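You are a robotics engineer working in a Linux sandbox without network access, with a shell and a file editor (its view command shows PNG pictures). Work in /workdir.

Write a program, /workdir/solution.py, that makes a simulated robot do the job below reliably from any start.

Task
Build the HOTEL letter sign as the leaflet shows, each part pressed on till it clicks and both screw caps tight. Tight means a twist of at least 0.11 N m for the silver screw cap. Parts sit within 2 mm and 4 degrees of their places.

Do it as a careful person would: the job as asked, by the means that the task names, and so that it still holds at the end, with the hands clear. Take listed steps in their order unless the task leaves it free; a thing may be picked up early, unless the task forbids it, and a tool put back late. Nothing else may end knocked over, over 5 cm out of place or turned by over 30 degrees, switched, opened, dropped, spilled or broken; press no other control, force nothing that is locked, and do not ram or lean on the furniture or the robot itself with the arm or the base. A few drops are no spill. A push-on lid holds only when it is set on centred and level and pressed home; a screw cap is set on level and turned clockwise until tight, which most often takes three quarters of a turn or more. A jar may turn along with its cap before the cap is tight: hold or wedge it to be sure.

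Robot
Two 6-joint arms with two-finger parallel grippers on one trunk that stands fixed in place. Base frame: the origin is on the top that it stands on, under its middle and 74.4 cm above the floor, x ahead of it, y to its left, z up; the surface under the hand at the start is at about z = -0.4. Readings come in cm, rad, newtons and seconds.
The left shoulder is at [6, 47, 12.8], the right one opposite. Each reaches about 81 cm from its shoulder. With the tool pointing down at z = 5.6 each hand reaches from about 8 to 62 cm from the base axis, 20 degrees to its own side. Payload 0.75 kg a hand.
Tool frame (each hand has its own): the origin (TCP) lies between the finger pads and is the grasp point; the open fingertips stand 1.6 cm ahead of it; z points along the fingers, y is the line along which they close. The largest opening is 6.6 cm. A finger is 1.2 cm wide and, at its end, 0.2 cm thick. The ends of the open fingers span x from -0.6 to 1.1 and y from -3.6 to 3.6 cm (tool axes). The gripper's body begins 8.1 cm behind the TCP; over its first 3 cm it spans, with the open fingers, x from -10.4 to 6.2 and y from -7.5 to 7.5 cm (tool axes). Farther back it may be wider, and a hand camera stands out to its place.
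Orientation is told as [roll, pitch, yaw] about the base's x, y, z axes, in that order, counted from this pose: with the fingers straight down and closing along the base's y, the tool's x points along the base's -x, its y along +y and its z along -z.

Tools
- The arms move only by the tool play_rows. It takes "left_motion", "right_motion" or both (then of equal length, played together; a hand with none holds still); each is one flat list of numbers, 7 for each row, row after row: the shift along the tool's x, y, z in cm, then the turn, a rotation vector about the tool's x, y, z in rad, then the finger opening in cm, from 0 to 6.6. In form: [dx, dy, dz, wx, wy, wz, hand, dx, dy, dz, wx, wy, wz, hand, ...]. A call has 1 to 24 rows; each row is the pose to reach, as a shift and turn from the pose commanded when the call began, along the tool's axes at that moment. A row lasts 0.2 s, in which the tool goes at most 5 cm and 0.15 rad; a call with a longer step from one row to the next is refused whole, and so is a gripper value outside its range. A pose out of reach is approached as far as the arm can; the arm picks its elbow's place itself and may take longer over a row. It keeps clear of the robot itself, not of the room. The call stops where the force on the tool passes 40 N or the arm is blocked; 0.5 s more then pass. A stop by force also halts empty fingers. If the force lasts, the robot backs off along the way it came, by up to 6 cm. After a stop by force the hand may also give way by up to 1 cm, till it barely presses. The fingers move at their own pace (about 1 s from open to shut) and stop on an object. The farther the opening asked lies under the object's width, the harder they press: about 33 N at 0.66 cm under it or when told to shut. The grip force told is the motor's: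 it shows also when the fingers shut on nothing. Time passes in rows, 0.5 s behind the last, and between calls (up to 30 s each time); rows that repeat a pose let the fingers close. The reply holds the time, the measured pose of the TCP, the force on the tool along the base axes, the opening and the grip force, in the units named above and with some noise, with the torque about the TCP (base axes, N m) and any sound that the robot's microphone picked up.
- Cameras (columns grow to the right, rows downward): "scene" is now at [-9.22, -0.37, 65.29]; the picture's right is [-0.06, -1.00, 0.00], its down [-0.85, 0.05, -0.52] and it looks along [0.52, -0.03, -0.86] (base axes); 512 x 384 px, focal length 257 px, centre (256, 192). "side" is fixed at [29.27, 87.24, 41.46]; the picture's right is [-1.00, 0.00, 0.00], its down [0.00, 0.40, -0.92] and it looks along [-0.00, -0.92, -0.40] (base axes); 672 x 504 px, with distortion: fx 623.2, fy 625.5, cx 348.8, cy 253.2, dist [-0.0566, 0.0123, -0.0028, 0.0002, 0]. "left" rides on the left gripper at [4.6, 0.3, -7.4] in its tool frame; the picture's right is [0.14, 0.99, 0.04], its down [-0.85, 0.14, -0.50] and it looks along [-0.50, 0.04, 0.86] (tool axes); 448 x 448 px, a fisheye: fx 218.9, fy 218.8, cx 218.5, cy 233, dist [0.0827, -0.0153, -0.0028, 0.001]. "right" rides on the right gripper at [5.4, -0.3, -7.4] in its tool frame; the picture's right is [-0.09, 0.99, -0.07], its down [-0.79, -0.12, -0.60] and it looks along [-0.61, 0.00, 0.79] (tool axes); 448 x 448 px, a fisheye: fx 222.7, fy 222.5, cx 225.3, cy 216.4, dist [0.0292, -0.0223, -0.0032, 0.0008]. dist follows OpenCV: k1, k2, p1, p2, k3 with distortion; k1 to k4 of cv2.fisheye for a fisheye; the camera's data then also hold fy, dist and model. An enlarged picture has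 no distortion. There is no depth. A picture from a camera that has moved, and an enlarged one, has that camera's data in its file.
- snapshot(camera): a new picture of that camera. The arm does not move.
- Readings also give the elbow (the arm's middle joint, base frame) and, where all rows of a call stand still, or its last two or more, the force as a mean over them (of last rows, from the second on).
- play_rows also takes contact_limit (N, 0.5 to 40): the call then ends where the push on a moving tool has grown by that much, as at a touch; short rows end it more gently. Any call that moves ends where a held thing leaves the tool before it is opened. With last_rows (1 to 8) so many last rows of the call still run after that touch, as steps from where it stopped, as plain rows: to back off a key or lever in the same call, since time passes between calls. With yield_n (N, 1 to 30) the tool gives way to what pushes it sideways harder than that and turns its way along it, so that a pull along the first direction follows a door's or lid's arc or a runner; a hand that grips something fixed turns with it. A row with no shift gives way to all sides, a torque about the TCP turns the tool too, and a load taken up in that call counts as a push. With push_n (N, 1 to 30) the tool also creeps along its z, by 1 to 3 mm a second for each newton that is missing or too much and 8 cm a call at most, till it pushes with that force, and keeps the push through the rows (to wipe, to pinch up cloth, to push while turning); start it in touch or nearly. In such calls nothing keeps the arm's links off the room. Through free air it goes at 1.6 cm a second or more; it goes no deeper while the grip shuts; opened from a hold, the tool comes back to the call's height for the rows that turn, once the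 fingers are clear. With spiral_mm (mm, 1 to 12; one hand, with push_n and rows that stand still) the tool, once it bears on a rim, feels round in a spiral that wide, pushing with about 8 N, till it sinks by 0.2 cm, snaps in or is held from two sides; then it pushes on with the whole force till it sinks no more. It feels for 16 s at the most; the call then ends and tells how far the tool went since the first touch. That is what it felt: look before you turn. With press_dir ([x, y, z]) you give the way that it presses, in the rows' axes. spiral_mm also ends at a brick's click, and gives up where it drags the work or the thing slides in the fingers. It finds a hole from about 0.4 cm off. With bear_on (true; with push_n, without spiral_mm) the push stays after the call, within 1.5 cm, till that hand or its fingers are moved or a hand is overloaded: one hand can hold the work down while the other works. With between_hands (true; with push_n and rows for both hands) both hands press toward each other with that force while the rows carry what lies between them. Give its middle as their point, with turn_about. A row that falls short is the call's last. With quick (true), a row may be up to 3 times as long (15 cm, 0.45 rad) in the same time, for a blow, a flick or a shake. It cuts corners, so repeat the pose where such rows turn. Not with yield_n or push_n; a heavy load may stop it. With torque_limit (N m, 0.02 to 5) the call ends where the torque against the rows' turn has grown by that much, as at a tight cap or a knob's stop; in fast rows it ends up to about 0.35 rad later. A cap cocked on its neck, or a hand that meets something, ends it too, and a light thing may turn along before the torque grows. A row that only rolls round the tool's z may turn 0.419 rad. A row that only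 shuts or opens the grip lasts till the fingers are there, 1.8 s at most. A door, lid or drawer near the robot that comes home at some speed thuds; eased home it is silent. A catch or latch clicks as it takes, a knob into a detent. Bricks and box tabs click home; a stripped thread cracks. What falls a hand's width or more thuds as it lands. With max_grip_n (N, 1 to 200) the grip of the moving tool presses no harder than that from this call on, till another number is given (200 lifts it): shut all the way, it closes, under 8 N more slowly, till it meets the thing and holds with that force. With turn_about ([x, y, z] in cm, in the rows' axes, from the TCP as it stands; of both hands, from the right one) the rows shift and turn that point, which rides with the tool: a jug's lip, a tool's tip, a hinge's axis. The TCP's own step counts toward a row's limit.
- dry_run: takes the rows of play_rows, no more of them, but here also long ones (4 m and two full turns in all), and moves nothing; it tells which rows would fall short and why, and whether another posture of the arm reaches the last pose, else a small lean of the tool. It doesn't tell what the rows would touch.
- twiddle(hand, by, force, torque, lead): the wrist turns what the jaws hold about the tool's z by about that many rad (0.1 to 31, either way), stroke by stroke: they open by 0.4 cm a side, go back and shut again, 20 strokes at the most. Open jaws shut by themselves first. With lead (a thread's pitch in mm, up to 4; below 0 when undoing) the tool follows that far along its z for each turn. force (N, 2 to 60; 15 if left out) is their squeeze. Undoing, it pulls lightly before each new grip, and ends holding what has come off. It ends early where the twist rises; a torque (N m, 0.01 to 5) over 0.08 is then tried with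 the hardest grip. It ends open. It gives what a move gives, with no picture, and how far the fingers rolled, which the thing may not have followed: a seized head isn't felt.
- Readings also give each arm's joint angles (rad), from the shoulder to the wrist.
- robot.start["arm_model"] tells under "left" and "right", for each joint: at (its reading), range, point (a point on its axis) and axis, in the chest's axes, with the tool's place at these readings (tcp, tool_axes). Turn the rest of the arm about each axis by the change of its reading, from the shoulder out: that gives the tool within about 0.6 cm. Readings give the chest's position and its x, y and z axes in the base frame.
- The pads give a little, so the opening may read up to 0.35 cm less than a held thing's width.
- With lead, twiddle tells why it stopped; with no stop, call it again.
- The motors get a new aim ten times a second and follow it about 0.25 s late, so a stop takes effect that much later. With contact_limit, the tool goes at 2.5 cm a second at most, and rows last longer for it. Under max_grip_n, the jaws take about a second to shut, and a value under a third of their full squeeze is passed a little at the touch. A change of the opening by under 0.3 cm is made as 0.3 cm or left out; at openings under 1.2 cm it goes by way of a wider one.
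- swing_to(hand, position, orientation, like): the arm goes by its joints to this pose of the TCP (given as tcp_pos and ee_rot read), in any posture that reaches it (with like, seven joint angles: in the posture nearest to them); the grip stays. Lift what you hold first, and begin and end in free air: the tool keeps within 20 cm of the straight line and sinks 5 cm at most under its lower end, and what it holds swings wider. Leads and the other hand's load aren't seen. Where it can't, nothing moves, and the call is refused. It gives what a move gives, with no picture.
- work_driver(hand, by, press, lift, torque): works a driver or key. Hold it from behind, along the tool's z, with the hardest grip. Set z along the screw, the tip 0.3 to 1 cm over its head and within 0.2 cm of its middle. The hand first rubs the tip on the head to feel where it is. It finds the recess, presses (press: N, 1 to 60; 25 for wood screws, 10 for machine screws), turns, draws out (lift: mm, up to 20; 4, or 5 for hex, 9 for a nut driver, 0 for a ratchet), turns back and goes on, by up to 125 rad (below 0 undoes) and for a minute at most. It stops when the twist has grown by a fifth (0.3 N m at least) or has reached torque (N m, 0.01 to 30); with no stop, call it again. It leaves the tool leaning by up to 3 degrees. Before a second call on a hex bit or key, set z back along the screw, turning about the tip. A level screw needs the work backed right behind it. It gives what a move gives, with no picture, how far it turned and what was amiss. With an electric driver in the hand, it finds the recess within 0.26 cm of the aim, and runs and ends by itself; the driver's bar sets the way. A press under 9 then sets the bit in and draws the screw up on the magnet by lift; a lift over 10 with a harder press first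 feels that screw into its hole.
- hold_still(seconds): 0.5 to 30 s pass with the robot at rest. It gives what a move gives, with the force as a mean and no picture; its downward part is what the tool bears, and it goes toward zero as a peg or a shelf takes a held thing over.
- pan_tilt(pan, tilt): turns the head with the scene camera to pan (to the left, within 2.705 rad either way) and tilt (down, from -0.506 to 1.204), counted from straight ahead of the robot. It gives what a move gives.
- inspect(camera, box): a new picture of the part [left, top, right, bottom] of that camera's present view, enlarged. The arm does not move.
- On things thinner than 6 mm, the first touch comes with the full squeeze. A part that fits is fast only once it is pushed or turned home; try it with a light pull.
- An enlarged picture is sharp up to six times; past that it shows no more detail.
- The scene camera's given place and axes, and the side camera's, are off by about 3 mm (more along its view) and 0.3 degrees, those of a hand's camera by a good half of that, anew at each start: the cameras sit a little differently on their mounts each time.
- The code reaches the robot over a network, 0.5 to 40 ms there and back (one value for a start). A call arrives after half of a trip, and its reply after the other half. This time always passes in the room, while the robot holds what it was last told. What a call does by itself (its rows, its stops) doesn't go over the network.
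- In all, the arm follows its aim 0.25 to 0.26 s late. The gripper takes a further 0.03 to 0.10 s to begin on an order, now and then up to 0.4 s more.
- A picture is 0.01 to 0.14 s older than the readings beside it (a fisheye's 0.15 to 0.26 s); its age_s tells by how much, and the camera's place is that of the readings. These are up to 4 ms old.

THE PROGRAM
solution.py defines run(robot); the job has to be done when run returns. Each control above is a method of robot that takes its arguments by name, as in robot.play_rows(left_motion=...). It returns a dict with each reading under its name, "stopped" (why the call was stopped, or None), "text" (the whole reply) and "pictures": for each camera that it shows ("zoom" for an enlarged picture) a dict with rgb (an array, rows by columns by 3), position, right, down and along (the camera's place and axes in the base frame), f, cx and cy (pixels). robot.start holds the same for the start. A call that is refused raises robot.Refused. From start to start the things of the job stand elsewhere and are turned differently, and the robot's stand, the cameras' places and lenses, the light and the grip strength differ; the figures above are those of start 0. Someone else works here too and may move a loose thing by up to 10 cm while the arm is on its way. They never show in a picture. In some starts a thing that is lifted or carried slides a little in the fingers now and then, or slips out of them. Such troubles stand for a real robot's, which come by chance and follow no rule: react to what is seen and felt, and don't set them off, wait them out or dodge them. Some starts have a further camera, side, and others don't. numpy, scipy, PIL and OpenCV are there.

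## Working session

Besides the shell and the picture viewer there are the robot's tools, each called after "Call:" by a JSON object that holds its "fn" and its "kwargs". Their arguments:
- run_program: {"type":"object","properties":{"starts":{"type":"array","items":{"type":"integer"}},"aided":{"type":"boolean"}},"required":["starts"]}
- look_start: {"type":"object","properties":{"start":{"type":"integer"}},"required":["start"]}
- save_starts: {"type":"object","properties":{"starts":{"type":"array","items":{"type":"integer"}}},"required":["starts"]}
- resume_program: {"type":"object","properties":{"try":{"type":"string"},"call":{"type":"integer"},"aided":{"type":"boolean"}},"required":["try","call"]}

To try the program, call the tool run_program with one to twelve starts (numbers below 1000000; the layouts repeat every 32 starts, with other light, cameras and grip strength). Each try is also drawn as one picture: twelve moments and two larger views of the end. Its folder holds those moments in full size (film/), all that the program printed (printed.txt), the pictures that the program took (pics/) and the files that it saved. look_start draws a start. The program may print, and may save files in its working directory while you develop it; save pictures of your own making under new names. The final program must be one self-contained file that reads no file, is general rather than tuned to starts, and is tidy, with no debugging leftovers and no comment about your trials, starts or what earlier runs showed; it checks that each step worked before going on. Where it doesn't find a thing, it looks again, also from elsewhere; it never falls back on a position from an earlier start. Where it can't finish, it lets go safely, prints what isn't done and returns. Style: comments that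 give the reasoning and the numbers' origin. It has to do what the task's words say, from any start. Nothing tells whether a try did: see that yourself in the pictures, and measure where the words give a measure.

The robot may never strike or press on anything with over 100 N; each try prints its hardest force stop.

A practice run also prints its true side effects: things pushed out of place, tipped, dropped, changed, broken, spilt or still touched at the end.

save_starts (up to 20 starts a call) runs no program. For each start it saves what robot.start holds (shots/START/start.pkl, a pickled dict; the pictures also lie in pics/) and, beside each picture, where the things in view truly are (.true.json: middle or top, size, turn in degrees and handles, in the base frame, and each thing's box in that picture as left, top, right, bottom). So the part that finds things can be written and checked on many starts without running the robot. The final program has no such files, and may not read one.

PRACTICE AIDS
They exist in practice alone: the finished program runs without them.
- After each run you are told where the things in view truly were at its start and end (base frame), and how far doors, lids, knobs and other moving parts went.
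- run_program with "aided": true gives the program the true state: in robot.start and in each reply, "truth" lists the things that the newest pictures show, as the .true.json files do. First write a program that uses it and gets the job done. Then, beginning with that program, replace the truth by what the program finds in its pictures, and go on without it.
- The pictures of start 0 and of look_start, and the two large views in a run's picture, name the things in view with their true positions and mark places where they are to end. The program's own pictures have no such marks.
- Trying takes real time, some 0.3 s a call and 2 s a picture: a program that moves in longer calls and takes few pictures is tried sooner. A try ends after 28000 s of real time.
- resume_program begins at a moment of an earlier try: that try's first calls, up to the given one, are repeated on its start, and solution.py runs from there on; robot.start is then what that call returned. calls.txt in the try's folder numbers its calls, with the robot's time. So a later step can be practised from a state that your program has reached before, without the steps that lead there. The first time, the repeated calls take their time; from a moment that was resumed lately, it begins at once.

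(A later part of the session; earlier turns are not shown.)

Call:
{"fn": "run_program", "kwargs": {"starts": [130,138,141,142,143,145,146,148,150,151,152,153]}}

```text
start 130: the program ran to its end; ended at 1651 s after 940 calls; force stops 0; side effects: none; picture: runs/043_start130/film.png
truly, at the start (base frame, cm): grey light module middle [49.6, 26.7, 0.9], turned 20.0 degrees; grey light module middle [50.2, 19.0, 1.1], turned -8.0 degrees; grey light module middle [53.0, 9.7, 0.9], turned -176.0 degrees; grey light module middle [52.8, -0.3, 0.9], turned 93.0 degrees; grey light module middle [51.7, -6.0, 0.9], turned -82.0 degrees; white letter h block middle [42.3, 2.9, 1.6], turned 93.0 degrees; white letter o block middle [42.7, -5.0, 1.6], turned 160.0 degrees; white letter t block middle [39.2, 30.2, 1.6], turned 132.0 degrees; white letter e block middle [42.3, 18.3, 1.6], turned -14.0 degrees; white letter l block middle [41.1, 9.9, 1.6], turned 97.0 degrees; yellow letter h face middle [46.2, -42.9, 0.5], turned 80.0 degrees; yellow letter o face middle [25.5, -39.5, 0.9], turned -105.0 degrees; yellow letter t face middle [41.9, -20.2, 0.9], turned 92.0 degrees; yellow letter e face middle [42.5, -28.7, 0.9], turned 81.0 degrees; yellow letter l face middle [44.5, -11.6, 0.9], turned 98.0 degrees; red light bar middle [51.9, -18.2, 1.2], turned -80.0 degrees
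truly, at the end (base frame, cm): grey light module middle [30.6, 3.4, 1.7], turned -87.0 degrees; grey light module middle [30.2, 10.6, 1.7], turned 92.0 degrees; grey light module middle [31.6, -18.2, 1.7], turned 92.0 degrees; grey light module middle [31.3, -11.0, 1.7], turned 93.0 degrees; grey light module middle [31.0, -5.5, 1.7], turned 93.0 degrees; white letter h block middle [30.3, 8.9, 2.8], turned -87.0 degrees; white letter o block middle [30.7, 1.7, 2.8], turned 93.0 degrees; white letter t block middle [31.0, -5.5, 2.8], turned -87.0 degrees; white letter e block middle [31.4, -12.7, 2.8], turned -87.0 degrees; white letter l block middle [31.7, -19.9, 2.8], turned -88.0 degrees; yellow letter h face middle [30.3, 8.9, 4.0], turned -87.0 degrees; yellow letter o face middle [30.7, 1.7, 4.0], turned -87.0 degrees; yellow letter t face middle [31.0, -5.5, 4.0], turned -87.0 degrees; yellow letter e face middle [31.4, -12.7, 4.0], turned -87.0 degrees; yellow letter l face middle [31.7, -19.9, 4.0], turned -88.0 degrees; red light bar middle [25.3, -5.8, 1.8], turned -87.0 degrees
The sign is built.

start 138: the program ran to its end; ended at 1519 s after 860 calls; force stops 0; side effects: none; picture: runs/043_start138/film.png
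truly, at the start (base frame, cm): grey light module middle [47.1, 33.2, 0.4], turned -135.0 degrees; grey light module middle [48.0, 17.0, 1.3], turned 37.0 degrees; grey light module middle [50.0, 6.3, 1.2], turned 58.0 degrees; grey light module middle [48.4, -0.6, 1.3], turned 112.0 degrees; grey light module middle [47.4, -8.7, 1.2], turned 159.0 degrees; white letter h block middle [39.7, 2.5, 1.9], turned 83.0 degrees; white letter o block middle [37.6, -5.5, 1.9], turned -36.0 degrees; white letter t block middle [53.6, 22.1, 1.7], turned -107.0 degrees; white letter e block middle [39.1, 10.7, 1.9], turned 73.0 degrees; white letter l block middle [36.5, 23.9, 1.9], turned 105.0 degrees; yellow letter h face middle [44.3, -45.0, 0.8], turned -159.0 degrees; yellow letter o face middle [21.7, -38.8, 1.1], turned -115.0 degrees; yellow letter t face middle [39.0, -13.6, 1.1], turned 86.0 degrees; yellow letter e face middle [33.9, -35.8, 1.1], turned 132.0 degrees; yellow letter l face middle [38.3, -22.8, 1.1], turned 151.0 degrees; red light bar middle [46.1, -24.1, 1.4], turned 78.0 degrees
truly, at the end (base frame, cm): grey light module middle [27.9, -6.1, 2.0], turned 88.0 degrees; grey light module middle [28.2, 10.2, 2.0], turned 89.0 degrees; grey light module middle [28.1, 2.9, 2.0], turned -91.0 degrees; grey light module middle [27.7, -18.8, 2.0], turned 89.0 degrees; grey light module middle [27.8, -11.6, 2.0], turned -92.0 degrees; white letter h block middle [28.2, 8.5, 3.0], turned -91.0 degrees; white letter o block middle [28.0, 1.2, 3.0], turned -91.0 degrees; white letter t block middle [27.9, -6.1, 3.0], turned -92.0 degrees; white letter e block middle [27.8, -13.3, 3.0], turned -92.0 degrees; white letter l block middle [27.6, -20.6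, 3.0], turned -92.0 degrees; yellow letter h face middle [28.2, 8.5, 4.3], turned 89.0 degrees; yellow letter o face middle [28.0, 1.2, 4.3], turned -92.0 degrees; yellow letter t face middle [27.9, -6.1, 4.3], turned -92.0 degrees; yellow letter e face middle [27.8, -13.3, 4.3], turned -92.0 degrees; yellow letter l face middle [27.6, -20.6, 4.3], turned -92.0 degrees; red light bar middle [22.1, -5.9, 2.1], turned -91.0 degrees
The sign is built.

start 141: the program ran to its end; ended at 1826 s after 1032 calls; force stops 0; side effects: none; picture: runs/043_start141/film.png
truly, at the start (base frame, cm): grey light module middle [44.7, 33.4, 0.5], turned 132.0 degrees; grey light module middle [46.3, 16.6, 1.5], turned 163.0 degrees; grey light module middle [50.1, -1.1, 1.4], turned 65.0 degrees; grey light module middle [51.1, -14.2, 1.4], turned -173.0 degrees; grey light module middle [48.9, -5.4, 1.4], turned -175.0 degrees; white letter h block middle [41.1, 1.4, 2.1], turned 81.0 degrees; white letter o block middle [40.1, -6.6, 2.1], turned -134.0 degrees; white letter t block middle [33.4, 32.8, 1.7], turned 158.0 degrees; white letter e block middle [42.9, 10.3, 2.1], turned -155.0 degrees; white letter l block middle [30.7, 22.7, 2.1], turned 65.0 degrees; yellow letter h face middle [21.9, -41.6, 1.3], turned -87.0 degrees; yellow letter o face middle [33.7, -40.2, 1.3], turned -177.0 degrees; yellow letter t face middle [40.6, -14.6, 1.3], turned 120.0 degrees; yellow letter e face middle [41.0, -22.7, 1.3], turned 92.0 degrees; yellow letter l face middle [40.1, -31.7, 1.3], turned -170.0 degrees; red light bar middle [47.7, -22.9, 1.6], turned 95.0 degrees
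truly, at the end (base frame, cm): grey light module middle [28.1, -7.2, 2.2], turned 93.0 degrees; grey light module middle [27.3, 9.4, 2.2], turned -87.0 degrees; grey light module middle [27.7, 2.0, 2.2], turned 93.0 degrees; grey light module middle [28.4, -12.8, 2.2], turned 93.0 degrees; grey light module middle [28.8, -20.2, 2.2], turned 93.0 degrees; white letter h block middle [27.4, 7.7, 3.2], turned -87.0 degrees; white letter o block middle [27.7, 0.3, 3.2], turned 93.0 degrees; white letter t block middle [28.1, -7.2, 3.2], turned -86.0 degrees; white letter e block middle [28.5, -14.6, 3.2], turned -86.0 degrees; white letter l block middle [28.9, -22.0, 3.2], turned -86.0 degrees; yellow letter h face middle [27.4, 7.7, 4.5], turned -87.0 degrees; yellow letter o face middle [27.7, 0.3, 4.5], turned 93.0 degrees; yellow letter t face middle [28.1, -7.2, 4.5], turned -86.0 degrees; yellow letter e face middle [28.5, -14.6, 4.5], turned -86.0 degrees; yellow letter l face middle [28.9, -22.0, 4.5], turned -86.0 degrees; red light bar middle [22.2, -7.5, 2.3], turned -87.0 degrees
The sign is built.

start 142: the program ran to its end; ended at 1457 s after 829 calls; force stops 0; side effects: none; picture: runs/043_start142/film.png
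truly, at the start (base frame, cm): grey light module middle [48.2, 31.8, 1.1], turned 24.0 degrees; grey light module middle [46.9, 15.3, 1.1], turned 77.0 degrees; grey light module middle [50.6, 6.3, 1.1], turned 24.0 degrees; grey light module middle [48.4, 0.4, 1.1], turned -9.0 degrees; grey light module middle [50.5, -5.4, 1.1], turned -137.0 degrees; white letter h block middle [38.9, 4.4, 1.7], turned -87.0 degrees; white letter o block middle [39.2, -3.4, 1.7], turned -77.0 degrees; white letter t block middle [38.7, 13.1, 1.7], turned 107.0 degrees; white letter e block middle [37.0, 21.7, 1.7], turned 19.0 degrees; white letter l block middle [40.7, 29.8, 1.7], turned 68.0 degrees; yellow letter h face middle [44.6, -41.0, 0.9], turned 57.0 degrees; yellow letter o face middle [42.0, -29.4, 0.9], turned 127.0 degrees; yellow letter t face middle [43.8, -18.7, 0.9], turned 99.0 degrees; yellow letter e face middle [34.2, -44.6, 0.6], turned 153.0 degrees; yellow letter l face middle [40.5, -12.2, 0.9], turned -93.0 degrees; red light bar middle [51.1, -20.7, 1.2], turned 85.0 degrees
truly, at the end (base frame, cm): grey light module middle [26.9, 11.8, 1.8], turned 96.0 degrees; grey light module middle [27.8, 4.2, 1.8], turned -83.0 degrees; grey light module middle [28.8, -5.2, 1.8], turned 96.0 degrees; grey light module middle [30.2, -18.5, 1.8], turned 96.0 degrees; grey light module middle [29.4, -10.9, 1.8], turned 96.0 degrees; white letter h block middle [27.1, 10.0, 2.9], turned -84.0 degrees; white letter o block middle [28.0, 2.4, 2.9], turned -84.0 degrees; white letter t block middle [28.8, -5.2, 2.9], turned -84.0 degrees; white letter e block middle [29.6, -12.7, 2.9], turned -84.0 degrees; white letter l block middle [30.4, -20.3, 2.9],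 turned -83.0 degrees; yellow letter h face middle [27.1, 10.0, 4.2], turned 96.0 degrees; yellow letter o face middle [28.0, 2.4, 4.2], turned 96.0 degrees; yellow letter t face middle [28.8, -5.2, 4.2], turned -83.0 degrees; yellow letter e face middle [29.6, -12.7, 4.2], turned -84.0 degrees; yellow letter l face middle [30.4, -20.3, 4.2], turned -83.0 degrees; red light bar middle [22.8, -5.8, 1.9], turned -84.0 degrees
The sign is built.

start 143: the program ran to its end; ended at 688 s after 418 calls; force stops 0; side effects: none; picture: runs/043_start143/film.png
truly, at the start (base frame, cm): grey light module middle [42.2, 31.5, 0.9], turned -102.0 degrees; grey light module middle [45.6, 15.0, 0.9], turned -145.0 degrees; grey light module middle [43.0, 12.7, 0.9], turned 7.0 degrees; grey light module middle [43.7, -19.9, 0.9], turned 12.0 degrees; grey light module middle [41.8, 18.1, 0.9], turned -74.0 degrees; white letter h block middle [37.5, 5.8, 1.5], turned 174.0 degrees; white letter o block middle [37.8, -2.1, 1.5], turned 89.0 degrees; white letter t block middle [35.5, 32.9, 1.5], turned -25.0 degrees; white letter e block middle [50.1, 25.0, 1.1], turned 2.0 degrees; white letter l block middle [32.7, 19.3, 1.5], turned 152.0 degrees; yellow letter h face middle [42.5, -45.8, -0.1], turned -26.0 degrees; yellow letter o face middle [37.4, -11.2, 0.7], turned -140.0 degrees; yellow letter t face middle [37.6, -18.4, 0.7], turned 95.0 degrees; yellow letter e face middle [30.7, -43.0, 0.4], turned 174.0 degrees; yellow letter l face middle [37.8, -35.9, 0.7], turned -98.0 degrees; red light bar middle [47.8, -17.3, 1.1], turned 103.0 degrees
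truly, at the end (base frame, cm): grey light module middle [23.5, 13.6, 1.6], turned -86.0 degrees; grey light module middle [24.9, -8.7, 1.6], turned 93.0 degrees; grey light module middle [24.0, 6.2, 1.6], turned 94.0 degrees; grey light module middle [25.4, -16.1, 1.6], turned -87.0 degrees; grey light module middle [24.6, -3.0, 1.6], turned 93.0 degrees; white letter h block middle [23.6, 11.9, 2.7], turned -86.0 degrees; white letter o block middle [24.1, 4.4, 2.7], turned 93.0 degrees; white letter t block middle [24.6, -3.0, 2.7], turned -86.0 degrees; white letter e block middle [60.1, 24.8, 0.7], turned -6.0 degrees; white letter l block middle [25.5, -17.9, 2.7], turned -87.0 degrees; yellow letter h face middle [42.5, -45.8, -0.1], turned -26.0 degrees; yellow letter o face middle [37.4, -11.2, 0.7], turned -140.0 degrees; yellow letter t face middle [37.6, -18.4, 0.7], turned 95.0 degrees; yellow letter e face middle [30.7, -43.0, 0.4], turned 174.0 degrees; yellow letter l face middle [37.8, -35.9, 0.7], turned -98.0 degrees; red light bar middle [47.8, -17.3, 1.1], turned 103.0 degrees
CRASH

start 145: the program ran to its end; ended at 1265 s after 713 calls; force stops 0; side effects: none; picture: runs/043_start145/film.png
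truly, at the start (base frame, cm): grey light module middle [47.2, 25.3, 1.1], turned -53.0 degrees; grey light module middle [48.7, 17.3, 1.1], turned -100.0 degrees; grey light module middle [48.0, 12.2, 1.1], turned -137.0 degrees; grey light module middle [47.9, 5.3, 1.1], turned -44.0 degrees; grey light module middle [49.7, -8.8, 1.1], turned 166.0 degrees; white letter h block middle [39.9, 3.0, 1.7], turned 2.0 degrees; white letter o block middle [41.7, -4.9, 1.7], turned -91.0 degrees; white letter t block middle [42.8, 34.7, 1.3], turned -104.0 degrees; white letter e block middle [39.9, 21.8, 1.7], turned 53.0 degrees; white letter l block middle [40.4, 11.6, 1.7], turned 104.0 degrees; yellow letter h face middle [33.2, -45.1, 0.6], turned 145.0 degrees; yellow letter o face middle [47.9, -39.7, 0.9], turned 95.0 degrees; yellow letter t face middle [20.0, -35.3, 0.9], turned -114.0 degrees; yellow letter e face middle [40.2, -14.9, 0.9], turned -82.0 degrees; yellow letter l face middle [39.4, -23.0, 0.9], turned 98.0 degrees; red light bar middle [48.3, -22.0, 1.2], turned 97.0 degrees
truly, at the end (base frame, cm): grey light module middle [27.4, 11.3, 1.8], turned -88.0 degrees; grey light module middle [27.9, -5.5, 1.8], turned -88.0 degrees; grey light module middle [27.6, 3.8, 1.8], turned -88.0 degrees; grey light module middle [28.1, -11.3, 1.8], turned -87.0 degrees; grey light module middle [28.4, -18.8, 1.8], turned 92.0 degrees; white letter h block middle [27.5, 9.5, 2.9], turned 92.0 degrees; white letter o block middle [27.7, 2.0, 2.9], turned -88.0 degrees; white letter t block middle [27.9, -5.5, 2.9], turned -88.0 degrees; white letter e block middle [28.2, -13.1, 2.9], turned -87.0 degrees; white letter l block middle [28.4, -20.6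, 2.9], turned -87.0 degrees; yellow letter h face middle [27.5, 9.5, 4.2], turned 92.0 degrees; yellow letter o face middle [27.7, 2.0, 4.2], turned 92.0 degrees; yellow letter t face middle [27.9, -5.5, 4.2], turned -87.0 degrees; yellow letter e face middle [28.2, -13.1, 4.2], turned -86.0 degrees; yellow letter l face middle [28.4, -20.6, 4.2], turned -87.0 degrees; red light bar middle [22.0, -5.7, 1.9], turned 92.0 degrees
The sign is built.

start 146: the program ran to its end; ended at 1362 s after 763 calls; force stops 0; side effects: none; picture: runs/043_start146/film.png
truly, at the start (base frame, cm): grey light module middle [38.2, 33.0, 1.0], turned -1.0 degrees; grey light module middle [50.5, 24.0, 1.1], turned 106.0 degrees; grey light module middle [50.9, 16.5, 1.0], turned -58.0 degrees; grey light module middle [49.5, 7.0, 1.1], turned -126.0 degrees; grey light module middle [52.4, -2.0, 1.0], turned 142.0 degrees; white letter h block middle [47.0, 35.6, 1.7], turned -151.0 degrees; white letter o block middle [42.5, 1.3, 1.7], turned 44.0 degrees; white letter t block middle [42.3, 8.7, 1.7], turned -90.0 degrees; white letter e block middle [37.4, 40.9, 1.3], turned -1.0 degrees; white letter l block middle [42.3, 18.3, 1.7], turned 13.0 degrees; yellow letter h face middle [44.1, -24.1, 0.9], turned 14.0 degrees; yellow letter o face middle [43.8, -15.3, 0.9], turned -94.0 degrees; yellow letter t face middle [22.2, -29.2, 0.9], turned -10.0 degrees; yellow letter e face middle [43.4, -8.0, 0.9], turned 92.0 degrees; yellow letter l face middle [46.7, -35.4, 0.9], turned -153.0 degrees; red light bar middle [50.3, -15.5, 1.2], turned 89.0 degrees
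truly, at the end (base frame, cm): grey light module middle [30.0, -12.6, 1.7], turned -90.0 degrees; grey light module middle [30.2, 17.4, 1.7], turned 90.0 degrees; grey light module middle [30.1, 0.6, 1.7], turned -91.0 degrees; grey light module middle [30.2, 9.9, 1.7], turned -90.0 degrees; grey light module middle [30.0, -5.1, 1.7], turned 90.0 degrees; white letter h block middle [30.2, 15.6, 2.8], turned -90.0 degrees; white letter o block middle [30.2, 8.1, 2.8], turned 90.0 degrees; white letter t block middle [30.1, 0.6, 2.8], turned -90.0 degrees; white letter e block middle [30.0, -6.9, 2.8], turned -89.0 degrees; white letter l block middle [29.9, -14.4, 2.8], turned -90.0 degrees; yellow letter h face middle [30.2, 15.6, 4.1], turned 90.0 degrees; yellow letter o face middle [30.2, 8.1, 4.1], turned 91.0 degrees; yellow letter t face middle [30.1, 0.6, 4.1], turned -90.0 degrees; yellow letter e face middle [30.0, -6.9, 4.1], turned -89.0 degrees; yellow letter l face middle [29.9, -14.4, 4.1], turned -90.0 degrees; red light bar middle [24.1, 0.7, 1.9], turned 90.0 degrees
The sign is built.

start 148: the program ran to its end; ended at 1690 s after 972 calls; force stops 1, the hardest at 40 N; side effects: none; picture: runs/043_start148/film.png
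truly, at the start (base frame, cm): grey light module middle [26.2, 37.0, 0.2], turned 86.0 degrees; grey light module middle [41.2, 21.2, 1.0], turned 26.0 degrees; grey light module middle [43.3, 12.2, 1.0], turned -116.0 degrees; grey light module middle [44.8, 7.3, 1.0], turned 176.0 degrees; grey light module middle [42.1, 16.6, 1.0], turned -112.0 degrees; white letter h block middle [34.4, 7.0, 1.6], turned -87.0 degrees; white letter o block middle [26.0, 28.7, 1.6], turned -149.0 degrees; white letter t block middle [37.6, 36.0, 1.6], turned -148.0 degrees; white letter e block middle [33.1, 16.7, 1.6], turned 20.0 degrees; white letter l block middle [35.1, -1.1, 1.6], turned 87.0 degrees; yellow letter h face middle [35.8, -9.2, 0.8], turned 96.0 degrees; yellow letter o face middle [37.0, -18.0, 0.8], turned 64.0 degrees; yellow letter t face middle [42.3, -39.3, 0.6], turned 31.0 degrees; yellow letter e face middle [24.1, -42.1, 0.5], turned 125.0 degrees; yellow letter l face middle [25.1, -33.0, 0.8], turned -5.0 degrees; red light bar middle [45.8, -16.2, 0.9], turned 97.0 degrees
truly, at the end (base frame, cm): grey light module middle [22.4, 7.2, 1.7], turned -86.0 degrees; grey light module middle [24.1, -15.1, 1.7], turned 95.0 degrees; grey light module middle [23.6, -7.6, 1.7], turned -85.0 degrees; grey light module middle [21.8, 14.6, 1.7], turned 94.0 degrees; white letter h block middle [22.0, 12.9, 2.8], turned -85.0 degrees; white letter o block middle [22.5, 5.4, 2.8], turned -86.0 degrees; white letter t block middle [23.1, -2.0, 2.8], turned -87.0 degrees; white letter e block middle [23.7, -9.4, 2.8], turned -85.0 degrees; white letter l block middle [24.3, -16.8, 2.8], turned -85.0 degrees; yellow letter h face middle [22.0, 12.9,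 4.1], turned 94.0 degrees; yellow letter o face middle [22.5, 5.4, 4.1], turned 95.0 degrees; yellow letter t face middle [23.1, -2.0, 4.1], turned -87.0 degrees; yellow letter e face middle [23.7, -9.4, 4.1], turned -84.0 degrees; yellow letter l face middle [24.3, -16.8, 4.1], turned -85.0 degrees; red light bar middle [17.2, -2.4, 1.8], turned 94.0 degrees; silver screw cap middle [19.0, -23.1, 2.2], turned -13.0 degrees
The sign is built.

start 150: the program ran to its end; ended at 2727 s after 1166 calls; force stops 0; side effects: none; picture: runs/043_start150/film.png
truly, at the start (base frame, cm): grey light module middle [43.2, 34.4, 0.8], turned -161.0 degrees; grey light module middle [51.1, 11.5, 0.8], turned 124.0 degrees; grey light module middle [50.4, 20.8, 0.8], turned -179.0 degrees; grey light module middle [51.5, 6.8, 0.8], turned -109.0 degrees; grey light module middle [50.3, 0.7, 1.0], turned 170.0 degrees; white letter h block middle [43.1, 0.7, 1.6], turned -91.0 degrees; white letter o block middle [43.3, 8.7, 1.6], turned -4.0 degrees; white letter t block middle [43.6, 42.4, 1.0], turned -112.0 degrees; white letter e block middle [42.7, 25.5, 1.6], turned 8.0 degrees; white letter l block middle [42.8, 16.9, 1.6], turned 105.0 degrees; yellow letter h face middle [24.3, -33.7, 0.8], turned -151.0 degrees; yellow letter o face middle [47.5, -22.8, 0.8], turned -178.0 degrees; yellow letter t face middle [47.0, -41.1, -0.1], turned 149.0 degrees; yellow letter e face middle [42.5, -14.2, 0.8], turned 172.0 degrees; yellow letter l face middle [42.9, -6.3, 0.8], turned -91.0 degrees; red light bar middle [52.6, -15.7, 1.1], turned -76.0 degrees
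truly, at the end (base frame, cm): grey light module middle [30.2, 10.2, 1.6], turned -88.0 degrees; grey light module middle [30.6, 1.1, 1.6], turned -88.0 degrees; grey light module middle [31.2, -11.7, 1.7], turned 93.0 degrees; grey light module middle [30.9, -4.5, 1.6], turned -87.0 degrees; grey light module middle [29.9, 17.5, 1.6], turned 92.0 degrees; white letter h block middle [43.1, 0.7, 1.6], turned -91.0 degrees; white letter o block middle [43.4, 8.7, 1.6], turned -4.0 degrees; white letter t block middle [43.6, 42.4, 1.0], turned -112.0 degrees; white letter e block middle [42.7, 25.5, 1.6], turned 8.0 degrees; white letter l block middle [42.8, 16.9, 1.6], turned 105.0 degrees; yellow letter h face middle [24.3, -33.7, 0.8], turned -151.0 degrees; yellow letter o face middle [47.5, -22.8, 0.8], turned -178.0 degrees; yellow letter t face middle [47.0, -41.1, -0.1], turned 149.0 degrees; yellow letter e face middle [42.5, -14.2, 0.8], turned 172.0 degrees; yellow letter l face middle [42.9, -6.3, 0.8], turned -91.0 degrees; red light bar middle [52.6, -15.7, 1.1], turned -76.0 degrees
Not done: module 5, block 1, block 2, block 3, block 4, block 5, face 1, face 2, face 3, face 4, face 5, bar 1, cap 1, cap 2

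start 151: the program ran to its end; ended at 11510 s after 5025 calls; force stops 1, the hardest at 40 N; side effects: none; picture: runs/043_start151/film.png
truly, at the start (base frame, cm): grey light module middle [48.6, 27.4, 1.3], turned -178.0 degrees; grey light module middle [47.2, 10.7, 1.3], turned 150.0 degrees; grey light module middle [47.9, 16.5, 1.4], turned 45.0 degrees; grey light module middle [46.3, 3.3, 1.3], turned -139.0 degrees; grey light module middle [46.6, -3.5, 1.3], turned -34.0 degrees; white letter h block middle [39.1, 8.1, 2.0], turned -177.0 degrees; white letter o block middle [39.2, -0.2, 2.0], turned 91.0 degrees; white letter t block middle [39.5, 38.5, 1.9], turned -23.0 degrees; white letter e block middle [36.9, 29.8, 2.0], turned 170.0 degrees; white letter l block middle [39.5, 16.8, 2.0], turned 94.0 degrees; yellow letter h face middle [39.2, -8.5, 1.2], turned -106.0 degrees; yellow letter o face middle [22.4, -35.9, 1.2], turned 124.0 degrees; yellow letter t face middle [41.7, -34.0, 1.2], turned -135.0 degrees; yellow letter e face middle [39.3, -18.8, 1.2], turned -104.0 degrees; yellow letter l face middle [39.7, -26.6, 1.2], turned -93.0 degrees; red light bar middle [48.2, -14.9, 1.5], turned 76.0 degrees
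truly, at the end (base frame, cm): grey light module middle [26.8, -0.1, 2.1], turned 91.0 degrees; grey light module middle [26.8, -5.9, 2.1], turned 90.0 degrees; grey light module middle [26.6, 16.9, 2.1], turned 91.0 degrees; grey light module middle [26.9, -13.5, 2.1], turned 90.0 degrees; grey light module middle [26.7, 9.3, 2.1], turned 90.0 degrees; white letter h block middle [26.6, 15.1, 3.2], turned -88.0 degrees; white letter o block middle [26.7, 7.5, 3.2], turned -89.0 degrees; white letter t block middle [26.8, -0.1, 3.2], turned -90.0 degrees; white letter e block middle [26.8, -7.7, 3.2], turned -90.0 degrees; white letter l block middle [26.9, -15.3, 3.2], turned -89.0 degrees; yellow letter h face middle [26.6, 15.1, 4.5], turned -88.0 degrees; yellow letter o face middle [26.7, 7.5, 4.5], turned -89.0 degrees; yellow letter t face middle [26.8, -0.1, 4.5], turned -90.0 degrees; yellow letter e face middle [26.8, -7.7, 4.5], turned -90.0 degrees; yellow letter l face middle [26.9, -15.3, 4.5], turned -90.0 degrees; red light bar middle [20.7, -0.2, 2.2], turned -90.0 degrees
Not done: block 1, block 2, cap 2

start 152: the program ran to its end; ended at 1640 s after 938 calls; force stops 0; side effects: none; picture: runs/043_start152/film.png
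truly, at the start (base frame, cm): grey light module middle [51.0, 22.0, 0.6], turned -68.0 degrees; grey light module middle [51.1, 18.6, 0.6], turned 116.0 degrees; grey light module middle [49.0, 11.2, 0.6], turned -151.0 degrees; grey light module middle [51.7, 4.8, 0.6], turned 167.0 degrees; grey light module middle [51.1, -3.4, 0.6], turned 177.0 degrees; white letter h block middle [42.4, 20.2, 1.2], turned 95.0 degrees; white letter o block middle [36.6, 31.2, 1.2], turned -116.0 degrees; white letter t block middle [42.9, -5.0, 1.2], turned -77.0 degrees; white letter e block middle [44.3, 4.0, 1.2], turned -111.0 degrees; white letter l block middle [42.3, 12.3, 1.2], turned 103.0 degrees; yellow letter h face middle [46.8, -38.6, 0.4], turned 145.0 degrees; yellow letter o face middle [42.4, -13.1, 0.4], turned -105.0 degrees; yellow letter t face middle [44.9, -19.7, 0.4], turned 94.0 degrees; yellow letter e face middle [35.5, -43.4, 0.0], turned 89.0 degrees; yellow letter l face middle [32.6, -33.2, 0.4], turned -73.0 degrees; red light bar middle [51.8, -19.7, 0.5], turned 98.0 degrees
truly, at the end (base frame, cm): grey light module middle [30.0, 4.7, 1.2], turned 93.0 degrees; grey light module middle [29.6, 12.0, 1.2], turned -88.0 degrees; grey light module middle [31.2, -17.2, 1.2], turned -87.0 degrees; grey light module middle [30.5, -4.3, 1.2], turned -87.0 degrees; grey light module middle [30.8, -9.9, 1.2], turned -87.0 degrees; white letter h block middle [29.7, 10.3, 2.3], turned 93.0 degrees; white letter o block middle [30.1, 3.0, 2.3], turned -88.0 degrees; white letter t block middle [30.5, -4.3, 2.3], turned -87.0 degrees; white letter e block middle [30.9, -11.6, 2.3], turned -87.0 degrees; white letter l block middle [31.3, -18.9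, 2.3], turned -87.0 degrees; yellow letter h face middle [29.7, 10.3, 3.6], turned -88.0 degrees; yellow letter o face middle [30.1, 3.0, 3.6], turned 92.0 degrees; yellow letter t face middle [30.5, -4.3, 3.6], turned -87.0 degrees; yellow letter e face middle [30.9, -11.6, 3.6], turned -87.0 degrees; yellow letter l face middle [31.3, -18.9, 3.6], turned -87.0 degrees; red light bar middle [24.7, -4.7, 1.4], turned 93.0 degrees
The sign is built.

start 153: the program ran to its end; ended at 1266 s after 730 calls; force stops 0; side effects: none; picture: runs/043_start153/film.png
truly, at the start (base frame, cm): grey light module middle [42.8, 34.1, 0.8], turned 57.0 degrees; grey light module middle [46.7, 25.6, 0.8], turned 25.0 degrees; grey light module middle [46.2, 16.5, 0.8], turned -77.0 degrees; grey light module middle [44.5, 7.5, 0.8], turned -178.0 degrees; grey light module middle [49.4, -3.3, 0.8], turned 136.0 degrees; white letter h block middle [32.3, 39.2, 1.5], turned 112.0 degrees; white letter o block middle [38.8, 1.8, 1.5], turned -41.0 degrees; white letter t block middle [39.0, 20.2, 1.5], turned 176.0 degrees; white letter e block middle [38.6, 10.3, 1.5], turned 90.0 degrees; white letter l block middle [36.1, 29.3, 1.5], turned -145.0 degrees; yellow letter h face middle [41.4, -36.5, 0.6], turned -153.0 degrees; yellow letter o face middle [38.9, -6.6, 0.6], turned -89.0 degrees; yellow letter t face middle [37.6, -22.6, 0.6], turned 31.0 degrees; yellow letter e face middle [23.5, -32.3, 0.6], turned -163.0 degrees; yellow letter l face middle [37.5, -14.3, 0.6], turned -84.0 degrees; red light bar middle [45.4, -11.1, 0.7], turned -85.0 degrees
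truly, at the end (base frame, cm): grey light module middle [25.9, 11.1, 1.5], turned 92.0 degrees; grey light module middle [26.2, -4.4, 1.5], turned -89.0 degrees; grey light module middle [26.1, 1.5, 1.5], turned 92.0 degrees; grey light module middle [25.8, 18.9, 1.5], turned -89.0 degrees; grey light module middle [26.4, -12.2, 1.5], turned 91.0 degrees; white letter h block middle [25.8, 17.1, 2.7], turned 92.0 degrees; white letter o block middle [26.0, 9.3, 2.7], turned -88.0 degrees; white letter t block middle [26.1, 1.5, 2.7], turned -88.0 degrees; white letter e block middle [26.3, -6.3, 2.7], turned -88.0 degrees; white letter l block middle [26.4, -14.0, 2.7], turned -89.0 degrees; yellow letter h face middle [25.8, 17.1, 4.0], turned -87.0 degrees; yellow letter o face middle [26.0, 9.3, 4.0], turned -88.0 degrees; yellow letter t face middle [26.1, 1.5, 4.0], turned -88.0 degrees; yellow letter e face middle [26.3, -6.3, 4.0], turned -88.0 degrees; yellow letter l face middle [26.4, -14.0, 4.0], turned -89.0 degrees; red light bar middle [19.9, 1.4, 1.7], turned 91.0 degrees
The sign is built.
```

```bash
cd /workdir && ./chk 043; tail -30 runs/043_start143/log.txt
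```

```text
130: 110 has just been moved|1405 isn't where it was|1615 r:held thing left the too|
138: 218 has to come out again|
141: 862 r:held thing left the tool|1132 r:held thing left the too|1302 fingers don't get round t|
142: 711 r:held thing left the tool|
143: 445 isn't where it was|530 there is no way to grasp t|539 there is no way to grasp t|539 there is no way to grasp t|539 there is no way to grasp t|636 isn't where it was| 687 Traceback |
145: 267 isn't where it was|
146: 
148: 497 r:held thing left the tool|1011 r:40 N |1456 l:held thing left the too|
150: 339 r:held thing left the tool|442 there is no way to grasp t|451 there is no way to grasp t|553 isn't where it was|619 there is no way to grasp t|750 isn't where it was|817 isn't where it was|961 has just been moved|1032 isn't where it was|
151: 1061 r:40 N |1077 isn't in its seat|1085 has to come out again|1144 there is no way to grasp |1203 a part is nowhere to be s|1288 isn't where it was|1364 isn't where it was|1420 there is no way to grasp |1479 a part is nowhere to be s|
152: 738 r:held thing left the tool|1025 fingers didn't get the pa|
153: 
043_start13  156 MOVE module  left [26.4 push ['18', '24', '29', '0', '18', '24', '29', '33', '0'] stands ['0.05', '-0.02'] ['the part has to come o']
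043_start14  841 MOVE face O right [ 34. push [] stands [] ['stopped in row 22 (rig']
043_start14 1112 MOVE bar  right [ 47.28 push [] stands [] ['stopped in row 10 (rig']
043_start14  694 MOVE face O right [ 42. push [] stands [] ['stopped in row 5 (righ']
043_start14  474 MOVE block L right [35. push [] stands [] ['stopped in row 6 (righ']
043_start15  322 MOVE module  right [31. push [] stands [] ['stopped in row 6 (righ']
043_start15 1003 MOVE bar  right [ 47.76 push ['2', '2', '18', '24', '29'] stands ['0.14', '0.84'] ['stopped in row 4 (righ', "the part isn't in its ", 'the part has to come o']
043_start15  721 MOVE face O right [ 42. push [] stands [] ['stopped in row 8 (righ']
16 16 16 16 9 16 16 16 4 16 16 16 
6:13,28 6:22,29 5:31,28 5:24,34 5:20,26 5:15,33 6:19,29 5:24,30 4:23,32 4:24,31 4:25,33 4:28,35 5:27,25 5:20,26 5:8,32 3:6,9 5:19,33 5:23,28 4:20,33 5:21,34 
 645 #77 SURVEY missing [('block', 'E')] scale 0.954 [22.65 -2.93  1.49]
 645 #78 SURVEY missing [('block', 'E')] scale 0.954 [22.65 -2.95  1.49]
 676 #80 SURVEY missing [('block', 'E')] scale 0.954 [22.65 -2.95  1.49]
 687 Traceback (most recent call last):
  File "solution.py", line 2367, in run
    try: _run(robot)
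         ~~~~^^^^^^^
  File "solution.py", line 2274, in run
    job.advance()
    ~~~~~~~~~~~^^
  File "solution.py", line 2255, in advance
    return self.look_around()
           ~~~~~~~~~~~~~~~~^^
  File "solution.py", line 2137, in look_around
    bench.search(arm.look(bench.things() + [bench.mat]))
    ~~~~~~~~~~~~^^^^^^^^^^^^^^^^^^^^^^^^^^^^^^^^^^^^^^^^
  File "solution.py", line 2309, in g
    try: r=f(self,*a,**k)
           ~^^^^^^^^^^^^^
  File "solution.py", line 1393, in search
    found[kind] += self.try_guesses(survey, key, way)
                   ~~~~~~~~~~~~~~~~^^^^^^^^^^^^^^^^^^
  File "solution.py", line 1410, in try_guesses
    for T in survey.guesses(part, way != "other")[:tries]:
             ~~~~~~~~~~~~~~^^^^^^^^^^^^^^^^^^^^^^
  File "solution.py", line 1251, in guesses
    scores.append(np.tensordot(weights, windows[layers, spots[:, 1], spots[:, 0]], 1))
                                        ~~~~~~~^^^^^^^^^^^^^^^^^^^^^^^^^^^^^^^^^^
IndexError: index 743 is out of bounds for axis 2 with size 743
```

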